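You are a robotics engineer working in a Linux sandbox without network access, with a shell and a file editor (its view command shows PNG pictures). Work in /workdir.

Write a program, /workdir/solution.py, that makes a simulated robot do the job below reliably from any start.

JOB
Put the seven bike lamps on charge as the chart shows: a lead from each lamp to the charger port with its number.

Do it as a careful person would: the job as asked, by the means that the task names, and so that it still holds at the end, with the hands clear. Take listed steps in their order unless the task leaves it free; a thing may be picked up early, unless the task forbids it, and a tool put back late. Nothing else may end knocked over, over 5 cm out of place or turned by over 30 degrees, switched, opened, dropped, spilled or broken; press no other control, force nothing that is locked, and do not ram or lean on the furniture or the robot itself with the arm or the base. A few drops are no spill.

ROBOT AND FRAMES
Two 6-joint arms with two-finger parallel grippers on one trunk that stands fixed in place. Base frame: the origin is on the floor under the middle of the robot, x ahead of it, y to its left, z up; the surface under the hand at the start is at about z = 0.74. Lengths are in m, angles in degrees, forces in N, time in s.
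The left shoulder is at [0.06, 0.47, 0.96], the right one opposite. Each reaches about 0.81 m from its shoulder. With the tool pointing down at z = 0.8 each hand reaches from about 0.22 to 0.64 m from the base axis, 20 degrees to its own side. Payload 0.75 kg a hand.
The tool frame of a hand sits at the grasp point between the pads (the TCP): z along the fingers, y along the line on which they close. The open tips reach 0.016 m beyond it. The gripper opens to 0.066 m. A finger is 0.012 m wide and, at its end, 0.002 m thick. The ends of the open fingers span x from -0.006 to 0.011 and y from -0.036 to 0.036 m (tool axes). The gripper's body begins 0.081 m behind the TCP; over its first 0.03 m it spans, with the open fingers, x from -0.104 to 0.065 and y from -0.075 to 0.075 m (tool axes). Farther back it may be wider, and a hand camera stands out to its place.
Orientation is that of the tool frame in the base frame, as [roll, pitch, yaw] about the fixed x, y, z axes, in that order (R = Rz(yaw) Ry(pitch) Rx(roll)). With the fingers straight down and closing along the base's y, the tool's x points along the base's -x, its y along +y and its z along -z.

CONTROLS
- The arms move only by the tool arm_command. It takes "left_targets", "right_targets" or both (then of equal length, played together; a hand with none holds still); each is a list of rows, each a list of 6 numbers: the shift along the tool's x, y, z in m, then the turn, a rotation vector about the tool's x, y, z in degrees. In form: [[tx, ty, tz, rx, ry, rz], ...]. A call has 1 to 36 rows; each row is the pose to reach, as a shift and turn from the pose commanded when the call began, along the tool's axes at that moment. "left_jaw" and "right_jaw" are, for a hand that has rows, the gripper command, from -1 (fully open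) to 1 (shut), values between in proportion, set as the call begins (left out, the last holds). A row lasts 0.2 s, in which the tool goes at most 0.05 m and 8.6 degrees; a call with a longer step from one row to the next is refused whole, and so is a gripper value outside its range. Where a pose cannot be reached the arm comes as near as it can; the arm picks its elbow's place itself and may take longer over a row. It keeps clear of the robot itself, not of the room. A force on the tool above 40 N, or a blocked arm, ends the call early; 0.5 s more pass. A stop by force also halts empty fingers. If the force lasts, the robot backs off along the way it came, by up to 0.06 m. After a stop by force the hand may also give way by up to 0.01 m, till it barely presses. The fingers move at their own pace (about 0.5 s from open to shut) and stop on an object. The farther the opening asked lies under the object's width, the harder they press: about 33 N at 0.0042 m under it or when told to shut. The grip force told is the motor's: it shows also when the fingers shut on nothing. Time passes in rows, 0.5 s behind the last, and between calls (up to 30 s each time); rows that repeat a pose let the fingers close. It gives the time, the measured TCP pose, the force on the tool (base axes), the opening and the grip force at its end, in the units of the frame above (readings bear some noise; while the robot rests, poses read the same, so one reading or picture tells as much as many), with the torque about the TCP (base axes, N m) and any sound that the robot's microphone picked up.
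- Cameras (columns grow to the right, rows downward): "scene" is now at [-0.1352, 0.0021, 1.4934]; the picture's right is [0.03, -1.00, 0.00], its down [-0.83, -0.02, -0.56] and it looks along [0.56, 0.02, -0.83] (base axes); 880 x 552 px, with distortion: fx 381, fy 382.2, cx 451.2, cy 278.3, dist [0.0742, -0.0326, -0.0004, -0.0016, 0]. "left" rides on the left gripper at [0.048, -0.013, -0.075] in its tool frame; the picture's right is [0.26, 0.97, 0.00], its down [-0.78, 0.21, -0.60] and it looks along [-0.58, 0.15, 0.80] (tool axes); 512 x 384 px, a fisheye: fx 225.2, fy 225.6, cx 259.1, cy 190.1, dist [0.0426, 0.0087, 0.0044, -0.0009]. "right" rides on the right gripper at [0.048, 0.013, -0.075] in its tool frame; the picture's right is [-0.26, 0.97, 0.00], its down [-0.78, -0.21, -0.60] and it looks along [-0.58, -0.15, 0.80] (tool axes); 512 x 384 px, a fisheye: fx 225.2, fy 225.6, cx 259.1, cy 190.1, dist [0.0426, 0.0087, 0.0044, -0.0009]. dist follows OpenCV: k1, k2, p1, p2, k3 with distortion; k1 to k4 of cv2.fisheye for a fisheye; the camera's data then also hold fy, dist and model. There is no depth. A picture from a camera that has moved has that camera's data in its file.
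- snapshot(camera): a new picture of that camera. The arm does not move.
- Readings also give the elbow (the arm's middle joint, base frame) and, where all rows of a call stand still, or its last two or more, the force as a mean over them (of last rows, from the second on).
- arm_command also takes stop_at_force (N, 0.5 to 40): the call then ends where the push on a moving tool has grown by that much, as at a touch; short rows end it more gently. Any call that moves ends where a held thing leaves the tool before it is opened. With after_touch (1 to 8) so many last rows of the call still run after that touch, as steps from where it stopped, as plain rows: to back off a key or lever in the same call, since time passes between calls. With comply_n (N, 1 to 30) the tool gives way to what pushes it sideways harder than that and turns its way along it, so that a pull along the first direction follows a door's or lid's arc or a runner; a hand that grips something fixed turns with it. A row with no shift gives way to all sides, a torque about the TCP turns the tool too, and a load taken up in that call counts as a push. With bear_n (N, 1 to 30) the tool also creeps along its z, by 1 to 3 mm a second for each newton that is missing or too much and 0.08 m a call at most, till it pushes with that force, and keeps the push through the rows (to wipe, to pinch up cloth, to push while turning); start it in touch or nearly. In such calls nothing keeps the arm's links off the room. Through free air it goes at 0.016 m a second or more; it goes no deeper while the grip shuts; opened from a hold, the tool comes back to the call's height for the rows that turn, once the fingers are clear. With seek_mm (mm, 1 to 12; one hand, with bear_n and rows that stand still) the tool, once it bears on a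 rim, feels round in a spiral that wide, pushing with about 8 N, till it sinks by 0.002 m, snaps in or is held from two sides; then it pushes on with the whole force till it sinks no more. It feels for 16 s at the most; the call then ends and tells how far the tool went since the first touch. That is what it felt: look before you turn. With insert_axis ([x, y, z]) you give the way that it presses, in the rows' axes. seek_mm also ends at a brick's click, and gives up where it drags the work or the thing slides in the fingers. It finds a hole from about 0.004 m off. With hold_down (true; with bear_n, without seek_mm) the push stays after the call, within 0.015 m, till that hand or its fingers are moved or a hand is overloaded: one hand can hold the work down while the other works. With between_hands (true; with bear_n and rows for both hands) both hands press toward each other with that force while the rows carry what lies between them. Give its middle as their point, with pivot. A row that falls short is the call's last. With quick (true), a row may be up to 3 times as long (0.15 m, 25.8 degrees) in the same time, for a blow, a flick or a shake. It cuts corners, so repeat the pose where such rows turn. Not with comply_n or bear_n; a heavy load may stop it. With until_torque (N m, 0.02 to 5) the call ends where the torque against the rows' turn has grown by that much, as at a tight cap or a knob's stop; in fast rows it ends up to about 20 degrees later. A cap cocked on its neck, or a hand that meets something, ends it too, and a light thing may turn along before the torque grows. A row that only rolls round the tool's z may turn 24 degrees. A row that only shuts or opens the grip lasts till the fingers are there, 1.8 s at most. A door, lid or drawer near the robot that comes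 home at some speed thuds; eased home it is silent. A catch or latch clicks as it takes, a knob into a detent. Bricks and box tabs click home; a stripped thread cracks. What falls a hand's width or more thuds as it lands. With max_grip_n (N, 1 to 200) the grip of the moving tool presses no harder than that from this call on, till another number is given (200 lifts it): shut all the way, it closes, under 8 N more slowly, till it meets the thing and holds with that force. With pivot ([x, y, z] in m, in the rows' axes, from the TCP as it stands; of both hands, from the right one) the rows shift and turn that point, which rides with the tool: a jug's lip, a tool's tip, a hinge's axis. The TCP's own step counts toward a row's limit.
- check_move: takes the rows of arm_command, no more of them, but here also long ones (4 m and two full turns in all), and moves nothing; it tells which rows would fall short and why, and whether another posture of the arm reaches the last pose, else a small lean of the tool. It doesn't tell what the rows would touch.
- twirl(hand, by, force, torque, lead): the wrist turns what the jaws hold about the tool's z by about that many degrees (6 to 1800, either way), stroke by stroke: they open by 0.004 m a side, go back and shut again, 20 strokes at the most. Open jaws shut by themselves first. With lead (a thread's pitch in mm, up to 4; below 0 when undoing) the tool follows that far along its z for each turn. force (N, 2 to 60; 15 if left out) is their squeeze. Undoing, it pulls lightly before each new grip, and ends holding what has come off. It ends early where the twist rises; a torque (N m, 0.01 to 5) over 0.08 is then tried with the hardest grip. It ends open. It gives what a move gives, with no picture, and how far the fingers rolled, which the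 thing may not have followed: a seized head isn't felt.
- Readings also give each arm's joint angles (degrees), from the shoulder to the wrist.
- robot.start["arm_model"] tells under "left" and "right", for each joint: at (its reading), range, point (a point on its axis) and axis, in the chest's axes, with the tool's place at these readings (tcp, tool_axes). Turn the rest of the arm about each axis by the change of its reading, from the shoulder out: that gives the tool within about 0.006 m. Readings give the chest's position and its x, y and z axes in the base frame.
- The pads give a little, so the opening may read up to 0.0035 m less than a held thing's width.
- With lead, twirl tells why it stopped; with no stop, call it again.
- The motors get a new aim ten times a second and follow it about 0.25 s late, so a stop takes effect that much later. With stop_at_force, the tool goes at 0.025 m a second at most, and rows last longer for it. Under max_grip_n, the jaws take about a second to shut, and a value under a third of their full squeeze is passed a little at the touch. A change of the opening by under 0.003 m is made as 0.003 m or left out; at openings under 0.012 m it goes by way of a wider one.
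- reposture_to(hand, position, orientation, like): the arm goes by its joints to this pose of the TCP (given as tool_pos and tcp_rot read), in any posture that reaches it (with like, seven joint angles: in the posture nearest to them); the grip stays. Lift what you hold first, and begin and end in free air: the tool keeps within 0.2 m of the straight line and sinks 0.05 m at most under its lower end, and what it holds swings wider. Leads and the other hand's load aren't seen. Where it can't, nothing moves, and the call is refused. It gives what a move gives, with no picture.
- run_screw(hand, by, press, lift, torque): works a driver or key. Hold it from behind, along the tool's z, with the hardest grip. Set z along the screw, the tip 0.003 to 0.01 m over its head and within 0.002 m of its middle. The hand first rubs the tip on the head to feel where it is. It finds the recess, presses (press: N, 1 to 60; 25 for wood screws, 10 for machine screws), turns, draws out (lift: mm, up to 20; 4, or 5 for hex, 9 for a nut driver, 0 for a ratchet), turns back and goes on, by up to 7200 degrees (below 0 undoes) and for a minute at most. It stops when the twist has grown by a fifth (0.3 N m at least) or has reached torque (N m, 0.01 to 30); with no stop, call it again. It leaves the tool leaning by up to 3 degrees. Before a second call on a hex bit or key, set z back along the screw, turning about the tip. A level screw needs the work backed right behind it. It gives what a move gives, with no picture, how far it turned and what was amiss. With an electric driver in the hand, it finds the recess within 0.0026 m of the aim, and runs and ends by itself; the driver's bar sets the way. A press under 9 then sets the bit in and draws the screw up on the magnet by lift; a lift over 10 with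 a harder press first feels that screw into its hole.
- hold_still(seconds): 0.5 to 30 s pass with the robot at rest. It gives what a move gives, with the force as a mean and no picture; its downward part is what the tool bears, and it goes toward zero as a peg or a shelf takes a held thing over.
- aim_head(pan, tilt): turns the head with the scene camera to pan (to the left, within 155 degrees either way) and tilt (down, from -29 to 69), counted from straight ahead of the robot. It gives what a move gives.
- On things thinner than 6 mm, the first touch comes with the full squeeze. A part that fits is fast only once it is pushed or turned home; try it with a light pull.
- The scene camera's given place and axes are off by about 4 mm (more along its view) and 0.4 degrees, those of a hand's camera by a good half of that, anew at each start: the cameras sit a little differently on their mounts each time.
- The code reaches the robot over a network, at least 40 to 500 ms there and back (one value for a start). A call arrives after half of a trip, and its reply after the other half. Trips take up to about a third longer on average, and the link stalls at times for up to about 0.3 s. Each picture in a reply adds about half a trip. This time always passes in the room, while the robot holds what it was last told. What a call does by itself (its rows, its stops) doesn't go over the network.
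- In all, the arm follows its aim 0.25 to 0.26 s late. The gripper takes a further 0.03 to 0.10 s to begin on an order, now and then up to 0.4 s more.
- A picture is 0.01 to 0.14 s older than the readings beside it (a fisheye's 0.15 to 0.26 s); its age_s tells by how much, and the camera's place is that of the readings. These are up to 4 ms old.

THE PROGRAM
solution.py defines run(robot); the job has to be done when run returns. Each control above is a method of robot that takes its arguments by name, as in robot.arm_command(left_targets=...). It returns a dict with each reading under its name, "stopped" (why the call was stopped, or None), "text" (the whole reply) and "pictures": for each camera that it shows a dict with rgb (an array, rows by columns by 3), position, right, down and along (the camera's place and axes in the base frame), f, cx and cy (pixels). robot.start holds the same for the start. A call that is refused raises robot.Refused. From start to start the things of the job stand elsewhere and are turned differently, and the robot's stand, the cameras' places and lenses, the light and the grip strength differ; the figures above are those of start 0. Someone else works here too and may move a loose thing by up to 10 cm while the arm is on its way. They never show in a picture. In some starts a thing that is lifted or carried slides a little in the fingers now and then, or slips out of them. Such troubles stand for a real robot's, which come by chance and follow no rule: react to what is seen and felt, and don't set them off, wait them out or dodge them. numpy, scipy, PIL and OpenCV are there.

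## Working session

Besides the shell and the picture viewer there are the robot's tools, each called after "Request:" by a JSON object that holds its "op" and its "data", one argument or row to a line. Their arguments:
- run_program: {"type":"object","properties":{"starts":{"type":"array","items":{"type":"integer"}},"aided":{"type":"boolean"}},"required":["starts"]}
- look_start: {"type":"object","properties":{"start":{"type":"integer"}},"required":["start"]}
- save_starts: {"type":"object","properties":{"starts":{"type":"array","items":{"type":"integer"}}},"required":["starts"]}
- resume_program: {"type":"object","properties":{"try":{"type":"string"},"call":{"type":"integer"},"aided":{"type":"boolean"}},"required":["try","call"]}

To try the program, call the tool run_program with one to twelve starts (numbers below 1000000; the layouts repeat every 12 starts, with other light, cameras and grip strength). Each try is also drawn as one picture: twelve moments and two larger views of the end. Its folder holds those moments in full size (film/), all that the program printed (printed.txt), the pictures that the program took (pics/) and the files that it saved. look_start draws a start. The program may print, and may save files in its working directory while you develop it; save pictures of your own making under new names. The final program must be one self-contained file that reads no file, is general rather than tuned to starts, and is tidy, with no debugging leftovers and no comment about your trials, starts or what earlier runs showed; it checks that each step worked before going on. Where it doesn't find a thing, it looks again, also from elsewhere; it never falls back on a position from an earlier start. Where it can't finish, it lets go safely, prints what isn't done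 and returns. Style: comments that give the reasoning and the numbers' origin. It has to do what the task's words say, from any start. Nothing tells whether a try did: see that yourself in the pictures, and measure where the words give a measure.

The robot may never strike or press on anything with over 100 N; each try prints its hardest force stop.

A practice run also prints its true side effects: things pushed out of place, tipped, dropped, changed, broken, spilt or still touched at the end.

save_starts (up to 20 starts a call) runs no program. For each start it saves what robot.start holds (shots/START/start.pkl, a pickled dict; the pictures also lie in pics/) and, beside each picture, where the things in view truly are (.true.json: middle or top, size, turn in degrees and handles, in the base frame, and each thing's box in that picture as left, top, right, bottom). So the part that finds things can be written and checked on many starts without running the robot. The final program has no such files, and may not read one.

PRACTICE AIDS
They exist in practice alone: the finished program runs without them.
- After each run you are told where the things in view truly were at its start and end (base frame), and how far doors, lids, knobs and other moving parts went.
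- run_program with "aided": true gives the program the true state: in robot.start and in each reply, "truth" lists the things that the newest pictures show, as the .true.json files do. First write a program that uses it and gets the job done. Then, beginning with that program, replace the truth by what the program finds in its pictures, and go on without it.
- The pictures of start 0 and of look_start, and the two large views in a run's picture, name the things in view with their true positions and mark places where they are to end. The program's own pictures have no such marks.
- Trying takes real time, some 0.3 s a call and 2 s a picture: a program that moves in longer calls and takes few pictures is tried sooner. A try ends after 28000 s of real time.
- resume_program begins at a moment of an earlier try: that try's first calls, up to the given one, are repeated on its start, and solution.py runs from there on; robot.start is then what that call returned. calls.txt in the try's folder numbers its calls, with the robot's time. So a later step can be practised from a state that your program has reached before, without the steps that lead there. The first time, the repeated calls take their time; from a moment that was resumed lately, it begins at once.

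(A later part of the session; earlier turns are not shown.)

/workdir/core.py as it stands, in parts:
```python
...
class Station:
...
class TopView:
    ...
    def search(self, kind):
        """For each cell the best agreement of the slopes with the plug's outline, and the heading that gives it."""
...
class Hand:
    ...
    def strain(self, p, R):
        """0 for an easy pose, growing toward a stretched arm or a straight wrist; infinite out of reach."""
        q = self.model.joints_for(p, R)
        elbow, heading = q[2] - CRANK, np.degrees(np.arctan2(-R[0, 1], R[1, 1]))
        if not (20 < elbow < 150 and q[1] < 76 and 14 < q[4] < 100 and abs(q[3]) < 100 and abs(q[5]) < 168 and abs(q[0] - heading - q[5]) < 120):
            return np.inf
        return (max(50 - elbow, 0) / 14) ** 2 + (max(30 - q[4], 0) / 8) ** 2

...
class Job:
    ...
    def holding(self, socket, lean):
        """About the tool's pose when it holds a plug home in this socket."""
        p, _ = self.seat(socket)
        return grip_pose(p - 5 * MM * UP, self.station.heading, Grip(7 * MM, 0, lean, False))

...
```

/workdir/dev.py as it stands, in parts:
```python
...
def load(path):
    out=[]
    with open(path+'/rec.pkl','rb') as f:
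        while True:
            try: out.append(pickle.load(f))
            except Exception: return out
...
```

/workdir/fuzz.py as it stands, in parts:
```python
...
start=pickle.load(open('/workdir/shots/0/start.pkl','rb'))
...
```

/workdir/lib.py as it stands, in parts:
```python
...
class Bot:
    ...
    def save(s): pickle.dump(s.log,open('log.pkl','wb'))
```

```bash
cd /workdir; cat > /tmp/ins.py <<'E'
import glob,re,sys
for d in sorted(glob.glob('runs/%s_*'%sys.argv[1])):
    out=[];cur=None
    for l in open(d+'/log.txt'):
        m=re.search(r'== connect (.*) socket (\d+)',l)
        if m: cur=m[2]
        m=re.search(r'SEEK (\w+) \[\s*(\S+)\s+(\S+)\s+([^\s\]]+)\s*\] (\S+)s',l)
        if m: out.append(' | %s:%s%.0fs,%.1f'%(cur,'K' if m[1]=='snap' else 'k',float(m[5]),-float(m[2])))
        m=re.search(r' press (\d+) (\w+) \[\s*(\S+)',l)
        if m: out.append(' %.1f'%-float(m[3]))
        if 'HEARD' in l and 'snap' in l: out.append('!')
        if 'regrip' in l: out.append(' rg')
    s=''.join(out).replace('! | ',' | ')
    print(d[-2:],s[:640])
E
python /tmp/ins.py 014; cat runs/014_start47/printed.txt; grep -n "sitting\|DOUBT" runs/014_start38/log.txt | sed -n 5,16p
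```

```text
36  | 2:k19s,2.7 3.5 3.4 | 2:K18s,8.0 | 10:K7s,8.4 | 11:k19s,2.2 2.6 2.5 | 11:k19s,2.1 2.3 2.3 | 11:k19s,3.9 3.6 3.6! 5.8 | 5:K5s,8.5 | 6:K14s,7.4 | 12:K12s,6.5 | 13:k19s,0.1 | 13:K16s,6.1 | 4:k13s,7.5 8.1 8.0 8.2 8.7 12.3 | 4:k19s,6.2 6.2 6.3 6.3 6.7 6.8 rg 6.8 7.0 7.3 7.3 rg 6.9! 9.6 | 1:K16s,7.9 | 7:k6s,6.4! 9.1
37  | 0:k20s,6.2 6.2 6.3 6.2 6.4! 8.8 | 8:k19s,5.8 5.6 5.7 6.1 6.2! 9.9 | 2:K6s,8.1 | 10:k14s,6.4 7.1 7.6 7.8 8.1 7.3 rg 8.6 8.4 rg 8.8! 10.6 | 3:k20s,4.4 4.6 4.7 4.8 4.7 5.0 rg 5.5 6.3 8.2 8.2 rg! 9.8 | 9:k20s,7.6 7.7 7.8! 8.8 | 11:K8s,7.0 | 5:k20s,5.7 5.6 5.7 5.3 5.4 5.2 rg 7.2! 9.2 | 1:k15s,3.2 3.3 3.4
38  | 11:K16s,6.2 | 5:k20s,6.4 6.7 6.8 7.5! 8.5 | 0:k20s,4.9 4.9 4.9 5.0 7.5! 9.1 | 8:k16s,8.5 8.8! 9.8 | 1:K17s,8.9 | 7:k19s,6.0 5.6 5.8 5.9 5.9 6.5 rg 5.9 6.0 6.0 7.7 rg 7.9 8.0 8.0 8.2 rg 7.6 7.6 7.9 8.0 rg | 2:K7s,8.9 | 10:K18s,9.4 | 3:k18s,7.9 7.5 7.6 7.8 8.0! 9.5 | 9:k19s,6.3 5.6 5.6 6.3 6.5 8.3 rg 7.7 8.2! 9.8
39  | 2:K7s,7.9 | 10:K6s,9.5 | 11:K10s,6.3 | 5:k19s,5.5 5.9 6.0 6.0 6.3! 8.5 | 3:k18s,0.7 1.4 1.3 | 3:k19s,2.9 2.5 2.5 | 3:k18s,1.9 | 3:k19s,4.3 5.9 5.9 6.0 6.1! 10.9 | 9:k11s,6.6 5.6 5.9 6.4 6.6 8.6 rg 8.9! 10.8 | 12:k19s,5.1 5.0 5.0 5.1 5.3 5.5 rg 5.5! 8.2
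40  | 0:K7s,8.1 | 8:k17s,8.5 8.1 8.2! 9.1 | 2:K15s,7.6 | 10:K16s,9.7 | 3:K7s,8.7 | 9:K7s,9.1 | 11:K8s,5.4 | 5:k20s,4.8 4.3 4.3 4.5 4.5 4.6 rg 5.5 5.4 5.8 5.8 rg 5.2 5.5! 9.1 | 6:K9s,7.9 | 12:K10s,6.8
41  | 11:K13s,6.7 | 5:K5s,7.8 | 12:K7s,6.0 | 6:k19s,4.0 | 6:k19s,8.6 9.1 9.1 9.3 9.3 9.5 rg! 9.1 | 0:K6s,8.5 | 8:k18s,4.9 4.4 5.6 7.6 8.7 11.2 | 8:k19s,14.3 | 8:k22s,74.0 | 8:k19s,1.4 | 8:K16s,8.1
42  | 0:k19s,4.8 4.8 4.8 4.8 4.9! 9.0 | 8:K9s,8.6 | 2:k19s,4.6 4.7 4.8 5.3 5.5! 8.4 | 10:K16s,9.7 | 11:K5s,6.4 | 5:k19s,4.9 5.2 5.2 5.5 5.8 5.7 rg 5.4 5.5 5.7 5.2 rg 5.6 5.8! 9.4 | 6:k19s,7.2 7.3 7.4 7.1 7.2! 10.2 | 12:K9s,5.0 | 13:K5s,7.0
43  | 0:K14s,8.8 | 8:K16s,8.5 | 2:k20s,6.8 6.7 6.8 7.8! 9.0 | 10:K9s,8.0 | 11:K18s,7.3 | 5:K15s,9.1 | 3:k19s,-0.1 | 3:k9s,-0.7 | 3:k10s,3.2 3.2 3.1 3.3 3.8 3.8 rg 3.3 3.8 4.4 3.5 rg 2.0 2.4 3.5 7.1 rg 7.7 8.2! 8.6
44  | 0:k20s,5.5 5.2 5.2 5.2 5.3 5.6 rg 5.3 5.4! 9.4 | 8:k20s,6.1 6.3 6.4 6.0 6.1 6.5 rg 7.3 7.5 8.8! 10.7 | 1:k20s,5.2 5.0 5.0 5.3 5.3 5.4 rg 5.8 6.1! 10.3 | 7:k13s,10.0! 11.2 | 2:K7s,8.7 | 10:K14s,10.1 | 3:K4s,8.8 | 11:k20s,0.8 | 11:k20s,3.0 3.1 3.2 | 11:k19s,3.1 3.1 3.2 3.5 4.3! 6.8
45  | 0:k19s,4.1 3.9 3.9 3.8 3.9 4.1 rg 5.7 5.9! 9.6 | 8:k7s,8.1! 9.4 | 2:K5s,7.8 | 10:K6s,8.4 | 3:k10s,6.6 6.9 6.9 | 9:k19s,6.2 6.2 6.2 6.3 6.4! 9.4 | 11:K8s,6.6 | 5:K8s,8.3 | 6:k19s,3.9 5.1 5.2 5.2 5.5 6.1 rg 5.1 5.2 5.4! 9.0 | 12:K5s,6.1 | 1:K15s,7.3
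46  | 0:K6s,8.8 | 8:K14s,8.6 | 2:k19s,4.8 4.8 4.7 5.5 5.6 5.6 rg 6.8 8.4 8.6 8.5 rg 8.1! 9.7 | 10:k18s,6.7 7.1 7.3! 8.7 | 11:K12s,6.7 | 5:K14s,7.1 | 3:k19s,2.9 3.0 2.9 | 3:k19s,5.3 5.5 5.5 5.5 5.4 5.7 rg 5.8 6.3! 10.5 | 9:k14s,7.9 7.9 8.4! | 6:K7s,7.8 | 12:k18s,2.9 2.6 2.7 | 12:k18s,3.6 3.7 3.7 3.8 3.8! 6.3 | 13:K19s,8.1
47  | 2:K14s,8.7 | 10:k20s,7.1 6.2 6.4 5.7 5.9 6.1 rg 6.7 6.8 7.1 7.3 rg 7.5 7.9 8.1 8.3 rg 8.3 8.7 9.0 9.1 rg | 10:k20s,7.2 5.6 5.8 5.4 5.5 5.7 rg 8.6 9.0! 10.6 | 12:K9s,6.3 | 6:K7s,8.2 | 11:k17s,-0.9 | 11:k19s,3.1 3.8 3.8 3.3 3.3 3.4 | 11:k20s,0.5 | 11:k19s,5.4 5.9 5.8 5.9 5.9 6.3 rg 5.9! 8.2 | 5:K14s,7.2 | 3:k20s,2.1 2.2 2.2 | 3:k19s,4.5 4.5 4.6 4.9 5.4 5.6 rg 5.2 5.4 5.7 5.7 rg 5.7 6.1! 9.4
time cap
seated 7 {'high': 0.16, 'w': (0.15, 1.0), 'pre': False} real 6012
130: 177   sitting black wide 1 match 0.81 [ 0.   0.6  0.  -0.9 -0.9]
195: 255   sitting round 7 match 0.74 [ 3.9 -0.2  0.  -1.2  0.6]
201: 266   sitting round 7 match 0.79 [ 1.9 -0.3  0.  -1.4  1.7]
207: 277   sitting round 7 match 0.80 [ 1.9 -0.2  0.1 -1.2  1.6]
213: 288   sitting round 7 match 0.80 [ 1.8 -0.1  0.  -1.3  1.1]
278: 375   sitting black wide 2 match 0.78 [-0.3  0.5 -0.  -0.9  0.6]
306: 411   sitting round 10 match 0.82 [ 0.4  0.   0.  -0.9 -1. ]
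342: 454   sitting black wide 3 match 0.78 [-0.2  0.5  0.1 -0.3  0.3]
368: 485   sitting round 9 match 0.79 [ 2.1  0.   0.1 -0.9 -0.2]
374: 495   sitting round 9 match 0.83 [ 0.1 -0.2  0.  -1.   0.4]
```

```bash
cd /workdir; cat > /tmp/ins2.py <<'E'
import glob,re,sys,numpy as np
np.set_printoptions(precision=1,suppress=True,linewidth=200)
rows=[]
for d in sorted(glob.glob('runs/%s_*'%sys.argv[1])):
    for l in open(d+'/log.txt'):
        m=re.search(r'== connect (.*) socket (\d+)',l)
        if m: cur=int(m[2])
        m=re.search(r'(?:see|again) \[([^\]]*)\]',l)
        if m: pre=[float(v) for v in m[1].split()]
        m=re.search(r'SEEK (\w+) \[([^\]]*)\] (\S+)s',l)
        if m: rows.append([int(d[-2:]),cur,m[1]=='snap',float(m[3])]+pre+[float(v) for v in m[2].split()])
R=np.array(rows,float); np.save('/tmp/seeks.npy',R)
for name,socks in (('left ports',[0,1,2,3]),('right ports',[4,5,6]),('round',[7,8,9,10]),('small',[11,12,13])):
    r=R[np.isin(R[:,1],socks)]
    print(name,len(r))
    for lab,k in (('fast K',(r[:,2]==1)&(r[:,3]<11)),('slow K',(r[:,2]==1)&(r[:,3]>=11)),('k in',(r[:,2]==0)&(r[:,7]<-3.8)),('k out',(r[:,2]==0)&(r[:,7]>=-3.8))):
        if k.sum(): print('  ',lab,k.sum(),'pre',r[k,4:7].mean(0),r[k,4:7].std(0),'post',np.median(r[k,7:],0),r[k,7:].std(0))
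E
python /tmp/ins2.py 014; sed -n 1,200p exp3.py | head -90
```

```text
left ports 42
   fast K 10 pre [ 1.8 -2.2  0.1] [0.6 0.7 0.7] post [-8.6  0.1  0.4] [0.4 0.5 0.4]
   slow K 7 pre [ 1.5 -2.1 -0.3] [0.8 0.6 1. ] post [-8.  -0.3  1. ] [0.6 0.2 0.4]
   k in 15 pre [ 1.7 -2.1 -0.3] [0.6 0.8 0.5] post [-4.9  0.1  0.3] [1.1 0.3 0.3]
   k out 10 pre [ 2.1 -1.7 -1.6] [1.1 1.9 4. ] post [-2.4 -0.4  0.9] [1.4 2.4 2.7]
right ports 21
   fast K 6 pre [ 2.1  2.  -0.1] [0.6 0.6 0.5] post [-8.1 -0.3  0.1] [0.3 0.4 0.4]
   slow K 4 pre [ 2.3  2.2 -0.2] [0.6 0.9 0.3] post [-7.3 -0.3  0.6] [0.8 0.2 0.6]
   k in 11 pre [ 1.4  1.5 -0.3] [1.  1.2 2. ] post [-5.7 -0.2  0.6] [1.4 1.5 1.1]
round 34
   fast K 6 pre [ 1.7 -2.4  0. ] [0.6 0.3 0.3] post [-8.5 -0.2  0.6] [0.5 0.2 0.5]
   slow K 7 pre [ 2. -2.  0.] [0.6 0.6 0.8] post [-9.4 -0.1  0.2] [0.7 0.3 0.6]
   k in 20 pre [ 1.8 -2.2  0.1] [0.9 0.6 1.5] post [-6.9 -0.2  0.6] [14.6  2.8  5.6]
   k out 1 pre [ 2.6 -1.6 -0.2] [0. 0. 0.] post [-1.4  2.6  1.5] [0. 0. 0.]
small 32
   fast K 11 pre [ 2.   1.8 -0.2] [0.5 0.6 0.5] post [-6.3 -0.2  0.2] [0.6 0.4 0.6]
   slow K 7 pre [ 1.7  2.  -0.5] [1.6 0.9 1.9] post [-6.7 -0.4  0.7] [0.6 0.2 0.7]
   k in 3 pre [ 0.8  1.8 -1. ] [1.7 1.  2.6] post [-5.1 -0.7  0.8] [0.6 0.2 1.3]
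   k out 11 pre [2.  2.4 0.1] [0.7 1.6 1.1] post [-2.2 -0.2  1.4] [1.4 5.1 1.8]
import os, time
from core import *
import core
T0=time.time(); LIMIT=1500
GIVE=np.array([0.75,0.19,0.11,0.9,0.5,4.0])
def tip_of(plug,held): return held[0]+held[1]@plug.kind.tip
def jac(hand,point):
    q=hand.joints()
    def at(q):
        p,R=hand.model.tool(q); return p+R@point
    return np.stack([(at(q+d)-at(q))/0.01 for d in np.eye(6)*0.01],1)
def nudge(hand,rows):
    q=inverse(hand.side,*hand.aim); return hand.send([forward(hand.side,q+d) for d in rows])
def ramp(dq,n): return [dq*(i+1)/n for i in range(n)]
class X(Job):
    def pose_at(s,plug,held,socket,back,y,z,yaw):
        R=s.station.R@turn('z',yaw)@held[1].T
        return s.station.world(MARKS[socket]+[-back,y,z])-R@tip_of(plug,held),R
    def show(s,tag,hand,plug,held,socket):
        log('  ',tag,s.miss(hand,plug,held,socket)*1000,'F',hand.reply[hand.side+'_wrist_force'],'lag %s'%np.round((inverse(hand.side,*hand.aim)-hand.joints())*100).astype(int),'SNAP' if 'snap' in hand.reply['text'] else '','t %.1f'%hand.reply['time'])
    def see(s,tag,hand,plug,held,socket):
        h=s.sight(hand,plug,held,socket)
        if h is None: raise GiveUp('lost')
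        log('  SEE',tag,s.miss(hand,plug,h,socket)*1000,'corr',s.corrected(hand,plug,h,socket)*1000,hand.marks); return h
    def corrected(s,hand,plug,held,socket):
        m=s.miss(hand,plug,held,socket); p,R=hand.pose()
        ray=s.station.R.T@R@(tip_of(plug,held)-hand.model.mount()[0])
        return m-ray*(m[0]-s.lead)/ray[0]
    def slide(s,hand,plug,held,dy,dz):
        J=s.station.R.T@jac(hand,tip_of(plug,held))
        return np.r_[np.linalg.solve(J[:,:3],[0,dy,dz]),0,0,0]
    def press(s,hand,plug,held,force,travel,rows,way=None):
        J=jac(hand,tip_of(plug,held)); q=hand.joints(); p,R=forward(hand.side,q)
        go=inverse(hand.side,p+travel*s.station.inward,R)-q
        way=np.sign(go)*(np.abs(go)>0.02*np.abs(go).max())
        goal=q+go+hand.sag+way*hand.drag+GIVE*np.degrees(J.T@(force*s.station.inward))
        return nudge(hand,ramp(goal-inverse(hand.side,*hand.aim),rows)+[goal-inverse(hand.side,*hand.aim)])
    def attempt(s,hand,plug,held,socket,mode):
        sg=hand.sign; yaw=sg*(7 if mode=='tilt' else 4 if mode=='both' else 0); oy=sg*2.5*MM; oz=2.0*MM if mode=='tilt' else 0
        s.lead=np.sin(np.radians(abs(yaw)))*plug.kind.width*0.335*(0.6 if plug.kind is ROUND else 1)
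        log('== attempt',mode,plug.kind.name,socket,'t',hand.reply['time'],'real %.0f'%(time.time()-T0))
        hand.move(s.pose_at(plug,held,socket,0.036,oy,oz+0.004,yaw),s.pose_at(plug,held,socket,0.024,oy,oz,yaw),step=0.01)
        held=s.see('standoff',hand,plug,held,socket)
        hand.move(s.pose_at(plug,held,socket,0.013,oy,oz,yaw),step=0.003)
        for back,gain in ((0.006,0.8),(0.002 if mode=='seek' else 0.0005+s.lead,0.6)):
            m=s.miss(hand,plug,held,socket); hand.creep(s.station.R@np.r_[m[0]-back,gain*(m[1:]+[oy,oz])]); s.show('creep',hand,plug,held,socket)
        if mode=='seek':
            held=s.see('near',hand,plug,held,socket)
            r=hand.send([hand.aim]*3,bear_n=12,seek_mm=3,insert_axis=(hand.pose()[1].T@s.station.inward).tolist()); s.show('seek',hand,plug,held,socket)
            if not r['stopped']: hand.aim=read_pose(r,hand.side); hand.aim=(hand.aim[0]+0.013*s.station.inward,hand.aim[1])
            held=s.see('after',hand,plug,held,socket); snapped='snap' in r['text']
            if not snapped and not r['stopped']:
                hand.move(s.pose_at(plug,held,socket,0.04,0,0.004,0),step=0.01,free=False); hand.recover_aim(); log('RESULT',mode,plug.kind.name,'miss'); return held
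        else:
            nudge(hand,ramp(np.array([sg*0.9,0,0,0,0,0]),4)); s.show('preload',hand,plug,held,socket)
            held=s.see('touch',hand,plug,held,socket); c=s.corrected(hand,plug,held,socket); snapped=False
            if mode=='tilt':
                dy=c[1]+sg*1.5*MM
                if dy*sg<0: nudge(hand,ramp(s.slide(hand,plug,held,dy,0),3)); s.show('y0',hand,plug,held,socket)
                for k in range(int(np.clip(np.ceil((-c[2]+1.2*MM)/MM),1,6))):
                    nudge(hand,ramp(s.slide(hand,plug,held,0,-MM),3)); s.show('down',hand,plug,held,socket)
                held=s.see('down',hand,plug,held,socket)
                for k in range(3):
                    nudge(hand,ramp(s.slide(hand,plug,held,-sg*2*MM,0),4)); s.show('across',hand,plug,held,socket)
            else:
                span=max(-c[1]*sg,0)+2.5*MM; n=32; rows=[]; unit=1.6*MM*np.array([-1,-1,-.3,.3,1,1,.3,-.3])*-1
                J=s.station.R.T@jac(hand,tip_of(plug,held)); per=1/J[2,1]
                back=-2*hand.drag[1]; prev=0; state=0
                for i in range(n):
                    z=c[2]*min(1,(i+1)/2)+1.7*MM*[-.7,-1,-.4,.4,1,.7,.2,-.2][i%8]*(1 if i<n-4 else 0)
                    d=s.slide(hand,plug,held,-sg*span*(i+1)/n,0); d[1]+=z*per
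                    state=back if d[1]<prev-1e-3 else 0 if d[1]>prev+1e-3 else state; prev=d[1]; d[1]+=state; rows.append(d)
                nudge(hand,rows); s.show('raster',hand,plug,held,socket)
                nudge(hand,ramp(s.slide(hand,plug,held,-sg*2.5*MM,0),4)); s.show('across',hand,plug,held,socket)
            held=s.see('after',hand,plug,held,socket)
        m=s.miss(hand,plug,held,socket); inside=snapped or (abs(m[1])<1.3*MM and m[0]<-0.5*MM)
        if inside and not snapped:
            if yaw:
                p,R=hand.aim; t=tip_of(plug,held); R2=turn('z',-yaw)@R
                hand.send(between([hand.aim,(p+R@t-R2@t+0.002*s.station.inward,R2)],1,2)); s.show('straighten',hand,plug,held,socket)
            for force in (6,12,12,18,24,28):
                r=s.press(hand,plug,held,force,3*MM,4); s.show('press %d'%force,hand,plug,held,socket)
                if 'snap' in r['text']: snapped=True; break
                if r['stopped']: break
            held=s.see('loaded',hand,plug,held,socket)
            s.press(hand,plug,held,0,0.01*MM,3); s.show('unload',hand,plug,held,socket)
            held=s.see('unloaded',hand,plug,held,socket)
        log('RESULT',mode,plug.kind.name,'snap' if snapped else 'inside' if inside else 'miss')
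        if inside:
            for force in (3,8,14,20,28):
```

```bash
cd /workdir; grep -n "insert_axis" *.py src_012/*.py runs/0*/solution.py | grep -v seek_mm | head; ls -la runs/*/rec.pkl | awk '{print $5,$9}' | head -30; python - <<'E'
import dev,glob
for d in sorted(glob.glob('runs/013_*'))[:12]:
    try: R=dev.load(d)
    except Exception as e: continue
    n=0
    for e in R:
        if e[0]=='arm_command' and 'seek_mm' in e[1] and n<1:
            print(d, e[2]['text'][:900]); n+=1
    if n and d.endswith('11'): break
E
```

```text
src_012/8_job.py:337:            reply = hand.send([hand.aim] * (3 if options else 15), bear_n=force, insert_axis=axis.tolist(), **options)
runs/012_start24/solution.py:1078:            reply = hand.send([hand.aim] * (3 if options else 15), bear_n=force, insert_axis=axis.tolist(), **options)
runs/012_start29/solution.py:1078:            reply = hand.send([hand.aim] * (3 if options else 15), bear_n=force, insert_axis=axis.tolist(), **options)
22972916 runs/006_start10/rec.pkl
22972575 runs/006_start14/rec.pkl
11019026 runs/007_start14/rec.pkl
18196071 runs/008_start14/rec.pkl
8643407 runs/009_start12/rec.pkl
8643835 runs/009_start13/rec.pkl
5641940 runs/009_start14/rec.pkl
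8643119 runs/009_start15/rec.pkl
8643862 runs/009_start16/rec.pkl
8644813 runs/009_start17/rec.pkl
19699485 runs/010_start24/rec.pkl
19700037 runs/010_start25/rec.pkl
19699248 runs/010_start26/rec.pkl
19699668 runs/010_start27/rec.pkl
19699699 runs/010_start28/rec.pkl
19699511 runs/010_start29/rec.pkl
19699634 runs/010_start30/rec.pkl
19699928 runs/010_start31/rec.pkl
2803896 runs/011_start24/rec.pkl
2804002 runs/011_start26/rec.pkl
25620199 runs/013_start10/rec.pkl
25045281 runs/013_start11/rec.pkl
24990597 runs/013_start12/rec.pkl
26806679 runs/013_start13/rec.pkl
23240564 runs/013_start14/rec.pkl
23829960 runs/013_start15/rec.pkl
26205660 runs/013_start16/rec.pkl
28574062 runs/013_start17/rec.pkl
29784927 runs/013_start18/rec.pkl
28583737 runs/013_start19/rec.pkl
runs/013_start10 time: 52.8
left_tool_pos: [0.5074, 0.1868, 0.8054]
left_tcp_rot: [174.8, 12.7, 175.9]
left_wrist_force: [-13.4, 2.4, -4.5]
left_mean force: [-12.88, 4.69, 0.79]
left_torque: [0.0, 0.15, 0.0]
left_finger_gap: 0.0101
left_grip_force: 32.6
left_joint angles: [36.5, 40.7, 0.0, 79.1, -14.0, 53.1, 40.7]
left_elbow: [0.2529, 0.3271, 1.1489]
right_tool_pos: [0.3181, -0.3797, 0.9266]
right_tcp_rot: [179.0, -0.7, -179.8]
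right_wrist_force: [-0.8, -0.1, 0.3]
right_mean force: [-0.24, -0.07, 0.19]
right_torque: [-0.03, -0.01, 0.0]
right_finger_gap: 0.0661
right_grip_force: 0.0
right_joint angles: [18.5, -9.6, 0.0, 127.2, 1.3, 62.7, 17.7]
right_elbow: [0.0681, -0.4672, 1.2661]
left joints allow a turn about the tool's z of: [210.0, -130.0]
the left tool went since the first touch: [0.0045, -0.0002, 0.0006]
chest position: [-0.0003, -0.0, 0.96]
chest axes: [[1.0, 0.0, 0.0002], [0.0, 1.0, -0.0001], [-0
runs/013_start11 time: 249.7
left_tool_pos: [0.5018, 0.0415, 0.7847]
left_tcp_rot: [-178.6, 23.2, 178.7]
left_wrist_force: [-20.0, 1.4, -2.4]
left_mean force: [-12.6, 2.56, -0.28]
left_torque: [-0.09, 0.33, 0.02]
left_finger_gap: 0.0169
left_grip_force: 33.5
left_joint angles: [49.2, 54.9, 0.0, 57.8, -20.4, 52.1, 58.0]
left_elbow: [0.2431, 0.258, 1.0838]
right_tool_pos: [0.3179, -0.3796, 0.9329]
right_tcp_rot: [178.6, 0.9, -179.9]
right_wrist_force: [0.4, -0.7, 0.3]
right_mean force: [-0.01, 0.02, 0.0]
right_torque: [0.0, -0.03, -0.02]
right_finger_gap: 0.066
right_grip_force: 0.2
right_joint angles: [18.5, -11.2, 0.0, 127.5, 1.3, 62.4, 17.8]
right_elbow: [0.06, -0.4699, 1.2659]
left joints allow a turn about the tool's z of: [230.0, -110.0]
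the left tool went since the first touch: [0.0042, 0.0016, 0.0017]
chest position: [-0.0002, 0.0001, 0.96]
chest axes: [[1.0, 0.0, 0.0004], [0.0, 1.0, 0.0], [-0.0004
```

```bash
cd /workdir; python - <<'E'
import dev,glob,re
for d in sorted(glob.glob('runs/013_*')):
    R=dev.load(d); t=0; out=[]
    for e in R:
        if e[0]=='arm_command' and isinstance(e[2],dict):
            if 'seek_mm' in e[1]:
                m=re.search(r'first touch: (\[.*?\])',e[2]['text'])
                s='left' if 'left_targets' in e[1] else 'right'
                out.append('%.0fs %s %s F%s %s'%(e[2]['time']-t,e[2].get('heard'),m and m[1],e[2][s+'_wrist_force'],(e[2]['stopped'] or '')[28:55]))
                keys=list(e[2])
            t=e[2]['time']
    for o in out: print(d[-2:],o)
print(keys)
E
sed -n 325,350p src_012/8_job.py; grep -n -i "push\|bear" runs/012_start24/log.txt | head -8
```

```text
10 18s None [0.0045, -0.0002, 0.0006] F[-13.4, 2.4, -4.5] 
10 18s None [0.0027, -0.0003, 0.0009] F[-15.2, 2.7, -6.0] 
11 19s None [0.0042, 0.0016, 0.0017] F[-20.0, 1.4, -2.4] 
12 18s snap [0.0071, 0.0015, 0.0028] F[-2.7, -2.0, 5.8] ): it sank and bears again,
13 8s snap [0.0043, -0.0001, 0.0002] F[-1.8, 1.3, 4.4] : it sank and bears again, 
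14 17s None [0.0065, -0.0013, 0.0002] F[-1.1, -1.6, 1.2] ): it sank and bears again,
15 13s snap [0.0074, 0.0003, -0.0002] F[-1.5, 3.0, -4.3] : it sank and bears again, 
16 6s None [0.0055, -0.0001, 0.001] F[-6.5, -6.4, -4.1] ): the force on the tool pa
17 8s snap [0.0051, 0.0004, 0.0003] F[-1.2, -0.9, 5.3] ): it sank and bears again,
17 7s snap [0.0038, 0.0005, 0.0005] F[-0.6, -0.5, 4.4] ): it sank and bears again,
18 4s snap [0.0054, -0.0002, 0.0001] F[-2.8, 1.3, 4.4] : it sank and bears again, 
19 6s snap [0.0062, -0.0004, 0.0] F[-2.2, 4.1, -3.4] : it sank and bears again, 
t8 7s snap [0.0071, 0.0, 0.0004] F[-6.1, -6.5, -2.8] ): it sank and bears again,
t9 13s snap [0.0053, 0.0006, 0.0007] F[-1.7, -1.5, 1.0] ): it sank and bears again,
t9 18s snap [0.0072, 0.0009, 0.0031] F[-2.0, -1.2, 0.4] ): it sank and bears again,
['stopped', 'text', 'time', 'left_tool_pos', 'left_tcp_rot', 'left_wrist_force', 'left_mean force', 'left_torque', 'left_finger_gap', 'left_grip_force', 'left_joint angles', 'left_elbow', 'right_tool_pos', 'right_tcp_rot', 'right_wrist_force', 'right_mean force', 'right_torque', 'right_finger_gap', 'right_grip_force', 'right_joint angles', 'right_elbow', "right joints allow a turn about the tool's z of", 'the right tool went since the first touch', 'chest position', 'chest axes', 'head pan, tilt', 'heard', 'stopped in row 3 (right hand)', 'pictures']
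                if self.push(hand, plug, held, socket):
                    return True
            hand.move(self.facing(plug, held, socket, 0.036, 0.004), step=0.01, free=False)
            hand.recover_aim()
            hand.move(self.facing(plug, held, socket, 0.026), step=0.004)
        return False

    def push(self, hand, plug, held, socket):
        give = hand.yield_to(self.station.inward, held[0] + held[1] @ plug.kind.tip)
        for force, options in ((12, {'seek_mm': 3}), (20, {}), (30, {})):
            t0 = hand.reply['time']  #DEV
            axis = hand.model.tool(inverse(hand.side, *hand.aim))[1].T @ give / np.linalg.norm(give)
            reply = hand.send([hand.aim] * (3 if options else 15), bear_n=force, insert_axis=axis.tolist(), **options)
            depth = -self.miss(hand, plug, held, socket)[0]
            log('push', force, 'snap' if 'snap' in reply['text'] else 'NO', self.miss(hand, plug, held, socket) * 1000, reply.get('the %s tool went since the first touch' % hand.side), reply[hand.side + '_wrist_force'], '%.1fs' % (reply['time'] - t0))  #DEV
            if not reply['stopped']:
                hand.aim = hand.aim[0] + 4 * give, hand.aim[1]
            if 'snap' in reply['text']:
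                return True
            if depth < 3 * MM:
                return False
        return depth > plug.kind.tongue - 2 * MM

    def home(self, camera, plug, socket):
        """How far the plug stands out from its seat, or None if the picture shows no plug there."""
        p, R = self.seat(socket)
31:  46 STOP right stopped in row 3 (right hand): it sank and bears again, or is held from two sides; the commanded pose is now the measured one
32:  46 push 12 NO [-3.8  0.  -0.1] [0.0044, -0.0026, 0.001] [3.4, 3.8, 4.8] 6.8s
33:  47 push 20 NO [-4.3  0.8  0.1] None [-33.8, -17.8, 0.5] 3.8s
35:  48 push 30 NO [-4.3 -0.7  0.5] None [2.9, 3.1, 5.5] 1.2s
46:  59 push 12 NO [-4.1  1.2 -0. ] [0.0049, -0.0033, 0.0017] [-6.1, 12.8, 0.4] 10.8s
48:  60 push 20 NO [-3.7 -0.3  0.4] None [3.5, 5.0, 4.8] 1.5s
50:  61 push 30 NO [-2.  -0.3  0.7] None [5.6, 4.9, 6.2] 3.3s
61:  72 STOP right stopped in row 3 (right hand): it sank and bears again, or is held from two sides; the commanded pose is now the measured one
```

```bash
cd /workdir
cat /tmp/plan.py; cat fuzz.py | head -120; python - <<'E'
import pickle,core,numpy as np,types
from core import *
st=pickle.load(open('shots/0/start.pkl','rb'))
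J=Job(types.SimpleNamespace(start=st)); J.station=Station(0.5205,0.01,0)
for s in (2,3,4,5):
    for h in J.hands: print(s,h.side,[round(h.strain(*J.holding(s,l)),1) for l in range(16,35,2)])
print({k:v['range'] if isinstance(v,dict) and 'range' in v else '' for k,v in st['arm_model']['left'].items()}, str(st['arm_model']['left'])[:900])
E
```

```text
import sys; sys.path.insert(0,'/workdir')
import core, json, glob, numpy as np
from core import *
ports=[1,0,3,2,5,6,4]
lamps={l:(l>=4,MARKS[7+l,1]+.01,MARKS[p,1]+.01) for l,p in enumerate(ports)}
import os
for s in range(12):
    T=json.load(open(glob.glob(f'shots/{s}/pics/*scene*true*')[0]))['things']
    leads=[];names={}
    L=[i for i,t in enumerate(T) if 'lead' in t['name']]
    row=[]
    for k,i in enumerate(L):
        w='white' in T[i]['name']
        if i+2<len(T) and 'plug' in T[i+1]['name']: a,b=T[i+1]['centre'],T[i+2]['centre']; row.append('%s(%.2f,%.2f,%d)'%('W' if w else 'B',a[0],a[1],T[i+1]['yaw']+90))
        else: c=T[i]['centre']; a=[c[0]+.1,c[1]+.02]; b=[c[0]+.1,c[1]-.02]; row.append('W~%.2f'%c[1])
        leads.append((Plug(WHITE_WIDE if w else BLACK_WIDE,np.r_[a[:2],0]),Plug(SMALL if w else ROUND,np.r_[b[:2],0])))
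    if len(leads)<7: leads.append((Plug(WHITE_WIDE,np.r_[.43,-.26,0]),Plug(SMALL,np.r_[.43,-.30,0])))
    for w in (0,1):
        for n,l in enumerate(sorted([l for l in leads if l[0].kind.white==w],key=lambda l:-l[0].place[1])): names[l]='BW'[w]+str(n+1)
    print(s,' '.join(row))
    for w in ((0.5,0.4),(0.15,1.0)):
        core.VAR['w']=w; print('    ',' '.join('%s>%d'%(names[l],ports[k]+1) for l,k in plan(leads,lamps)))
"""Kinematic mock robot + random perception, to shake coding errors out of the control flow."""
import sys, time, pickle, importlib.util, collections; sys.path.insert(0,'/workdir')
import numpy as np, dev
from scipy.spatial.transform import Rotation
spec=importlib.util.spec_from_file_location('sol',sys.argv[3] if len(sys.argv)>3 else '/workdir/solution.py'); m=importlib.util.module_from_spec(spec); spec.loader.exec_module(m)
start=pickle.load(open('/workdir/shots/0/start.pkl','rb'))
class Mock:
    Refused=dev.Refused
    def __init__(s,rng,bad):
        s.start=start; s.rng=rng; s.bad=bad; s.r={k:v for k,v in start.items() if k!='pictures'}; s.r['time']=0; s.pose={h:m.read_pose(start,h) for h in ('left','right')}; s.kind=None; s.n=0
    def arm_command(s,**k):
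        h='left' if 'left_targets' in k else 'right'; rows=np.array(k[h+'_targets']); assert 1<=len(rows)<=36 and np.isfinite(rows).all()
        prev=np.zeros(6)
        for row in rows:
            assert np.linalg.norm(row[:3]-prev[:3])<=0.05 and np.linalg.norm(m.to_rotvec(m.from_rotvec(prev[3:]).T@m.from_rotvec(row[3:])))<=8.6; prev=row
        p,R=s.pose[h]; p,R=p+R@rows[-1,:3],R@m.from_rotvec(rows[-1,3:]); r=dict(s.r); r.pop('heard',None); r['stopped']=None; s.n+=1
        if h+'_jaw' in k:
            j=k[h+'_jaw']; assert -1<=j<=1; g=(1-j)/2*0.066
            if g==0: g=s.kind.width-0.0012 if s.rng.random()>s.bad*.5 else s.rng.choice([0,0.0024,s.kind.width+0.001,0.025])
            r[h+'_finger_gap']=g
        elif 0<r[h+'_finger_gap']<0.0175 and s.rng.random()<s.bad*.03: r[h+'_finger_gap']=0; r['stopped']='slip'
        if 'seek_mm' in k:
            if s.rng.random()>s.bad*.5: p=p+[0.008,-0.002*(1 if h=='left' else -1),0]; r['stopped']='sank'
            if s.rng.random()>s.bad*1.5: r['heard']='snap'; r['stopped']='sank'
        elif 'stop_at_force' in k: r['stopped']='force'; p,R=s.pose[h]
        elif sys._getframe(2).f_code.co_name=='press' and sys._getframe(2).f_locals['force'][0]>=0:
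            p,R=s.pose[h]; r['stopped']='blocked'
            if s.rng.random()>s.bad*1.8: r['heard']='snap'
        s.pose[h]=p,R; r[h+'_tool_pos']=p.tolist(); r[h+'_tcp_rot']=Rotation.from_matrix(R).as_euler('xyz',degrees=True).tolist(); r['time']+=0.2*len(rows)+.7; s.r=r
        return r
    def snapshot(s,camera): return {'pictures':start['pictures']}
    def aim_head(s,**k): return s.r
RAW=m.Camera(start['pictures']['left'])
def trial(seed):
    rng=np.random.default_rng(seed); bad=[0,0.2,0.5][seed%3]; robot=Mock(rng,bad)
    def look(s,station,skip=(),least=1):
        p,R=s.pose(); s.marks=list(range(10)); return RAW.placed(p+R@s.model.mount_p,R@s.model.mount_R)
    m.Hand.look=look
    J=m.Job
    def survey(s):
        s.ports=np.array([1,0,3,2,5,6,4]); s.leads=[]
        for w,y in zip((0,1,0,0,1,0,1),(.35,.24,.14,.04,-.06,-.15,-.27)):
            x,h=rng.uniform(.39,.49),rng.uniform(-35,35)
            a,b=m.Plug(m.WHITE_WIDE if w else m.BLACK_WIDE,np.array([x,y,h])),m.Plug(m.SMALL if w else m.ROUND,np.array([x,y-.04,h])); a.partner,b.partner=b,a; s.leads.append((a,b))
    def find_station(s): s.station=m.Station(.52,.01,0); s.numbers=m.Numbers(s.station)
    def locate(s,plug):
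        robot.kind=plug.kind; s.from_above(min(plug.place[0],.46),plug.place[1],.19)
        if plug.dragged: plug.place=plug.place+rng.normal(size=3)*[.01,.02,20+80*bad]; plug.place[0]=min(plug.place[0],.49); plug.place[2]=m.wrap(plug.place[2]); plug.dragged=False
        return rng.random()>bad*.05
    J.survey,J.find_station,J.locate=survey,find_station,locate
    def fit_plug(camera,kind,pose,guess,spread,rounds=7): robot.kind=kind; return np.array(guess,float),0.9 if rng.random()>bad*.3 else 0.3
    m.fit_plug=fit_plug; m.clutter=lambda c:np.zeros_like(c.grey)
    if hasattr(m,'dev'): m.dev.begin=lambda r:r
    m.run(robot); print('seed',seed,'bad',bad,'calls',robot.n,'sim %.0f'%robot.r['time'])
for seed in range(int(sys.argv[1]),int(sys.argv[2])):
    t=time.time(); trial(seed); print('  cpu %.0f'%(time.time()-t))
2 left [np.float64(1.5), np.float64(1.0), np.float64(0.6), np.float64(0.4), np.float64(0.2), np.float64(0.1), np.float64(0.0), np.float64(0.0), 0.0, 0.0]
2 right [inf, inf, inf, inf, inf, inf, inf, inf, inf, inf]
3 left [inf, inf, np.float64(4.3), np.float64(3.1), np.float64(2.3), np.float64(1.7), np.float64(1.2), np.float64(0.9), np.float64(0.6), np.float64(0.4)]
3 right [inf, inf, inf, inf, inf, inf, np.float64(3.9), np.float64(3.0), np.float64(2.3), np.float64(1.8)]
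4 left [inf, inf, inf, inf, inf, inf, inf, inf, inf, np.float64(3.6)]
4 right [np.float64(4.3), np.float64(3.1), np.float64(2.2), np.float64(1.6), np.float64(1.1), np.float64(0.8), np.float64(0.5), np.float64(0.3), np.float64(0.2), np.float64(0.1)]
5 left [inf, inf, inf, inf, inf, inf, inf, inf, inf, inf]
5 right [np.float64(0.7), np.float64(0.4), np.float64(0.2), np.float64(0.1), np.float64(0.0), 0.0, 0.0, 0.0, 0.0, 0.0]
{'at': '', 'range': '', 'point': '', 'axis': '', 'slides': '', 'tcp': '', 'tool_axes': ''} {'at': [40.17, 5.9, 0.0, 92.37, 0.02, 82.62, 39.9], 'range': [[-175.0, 175.0], [-104.0, 70.0], [0.0, 0.0], [2.0, 178.0], [-175.0, 175.0], [-105.0, 126.0], [-175.0, 175.0]], 'point': [[0.06, 0.47, -0.048], [0.06, 0.47, 0.0], [0.06, 0.47, 0.0], [0.1288, 0.4119, 0.2923], [0.28, 0.2842, 0.2635], [0.3557, 0.2204, 0.2492], [0.3544, 0.2214, 0.1444]], 'axis': [[0.0, 0.0, -1.0], [0.6451, 0.7641, 0.0], [0.0, 0.0, 0.0], [0.6451, 0.7641, 0.0], [-0.7562, 0.6384, 0.1438], [0.645, 0.7641, -0.0004], [0.0122, -0.0097, 0.9999]], 'slides': [False, False, False, False, False, False, False], 'tcp': [0.3533, 0.2223, 0.0494], 'tool_axes': [[-0.9999, 0.0038, 0.0114], [0.0039, 0.9999, 0.0097], [-0.0114, 0.0097, -0.9999]]}
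```

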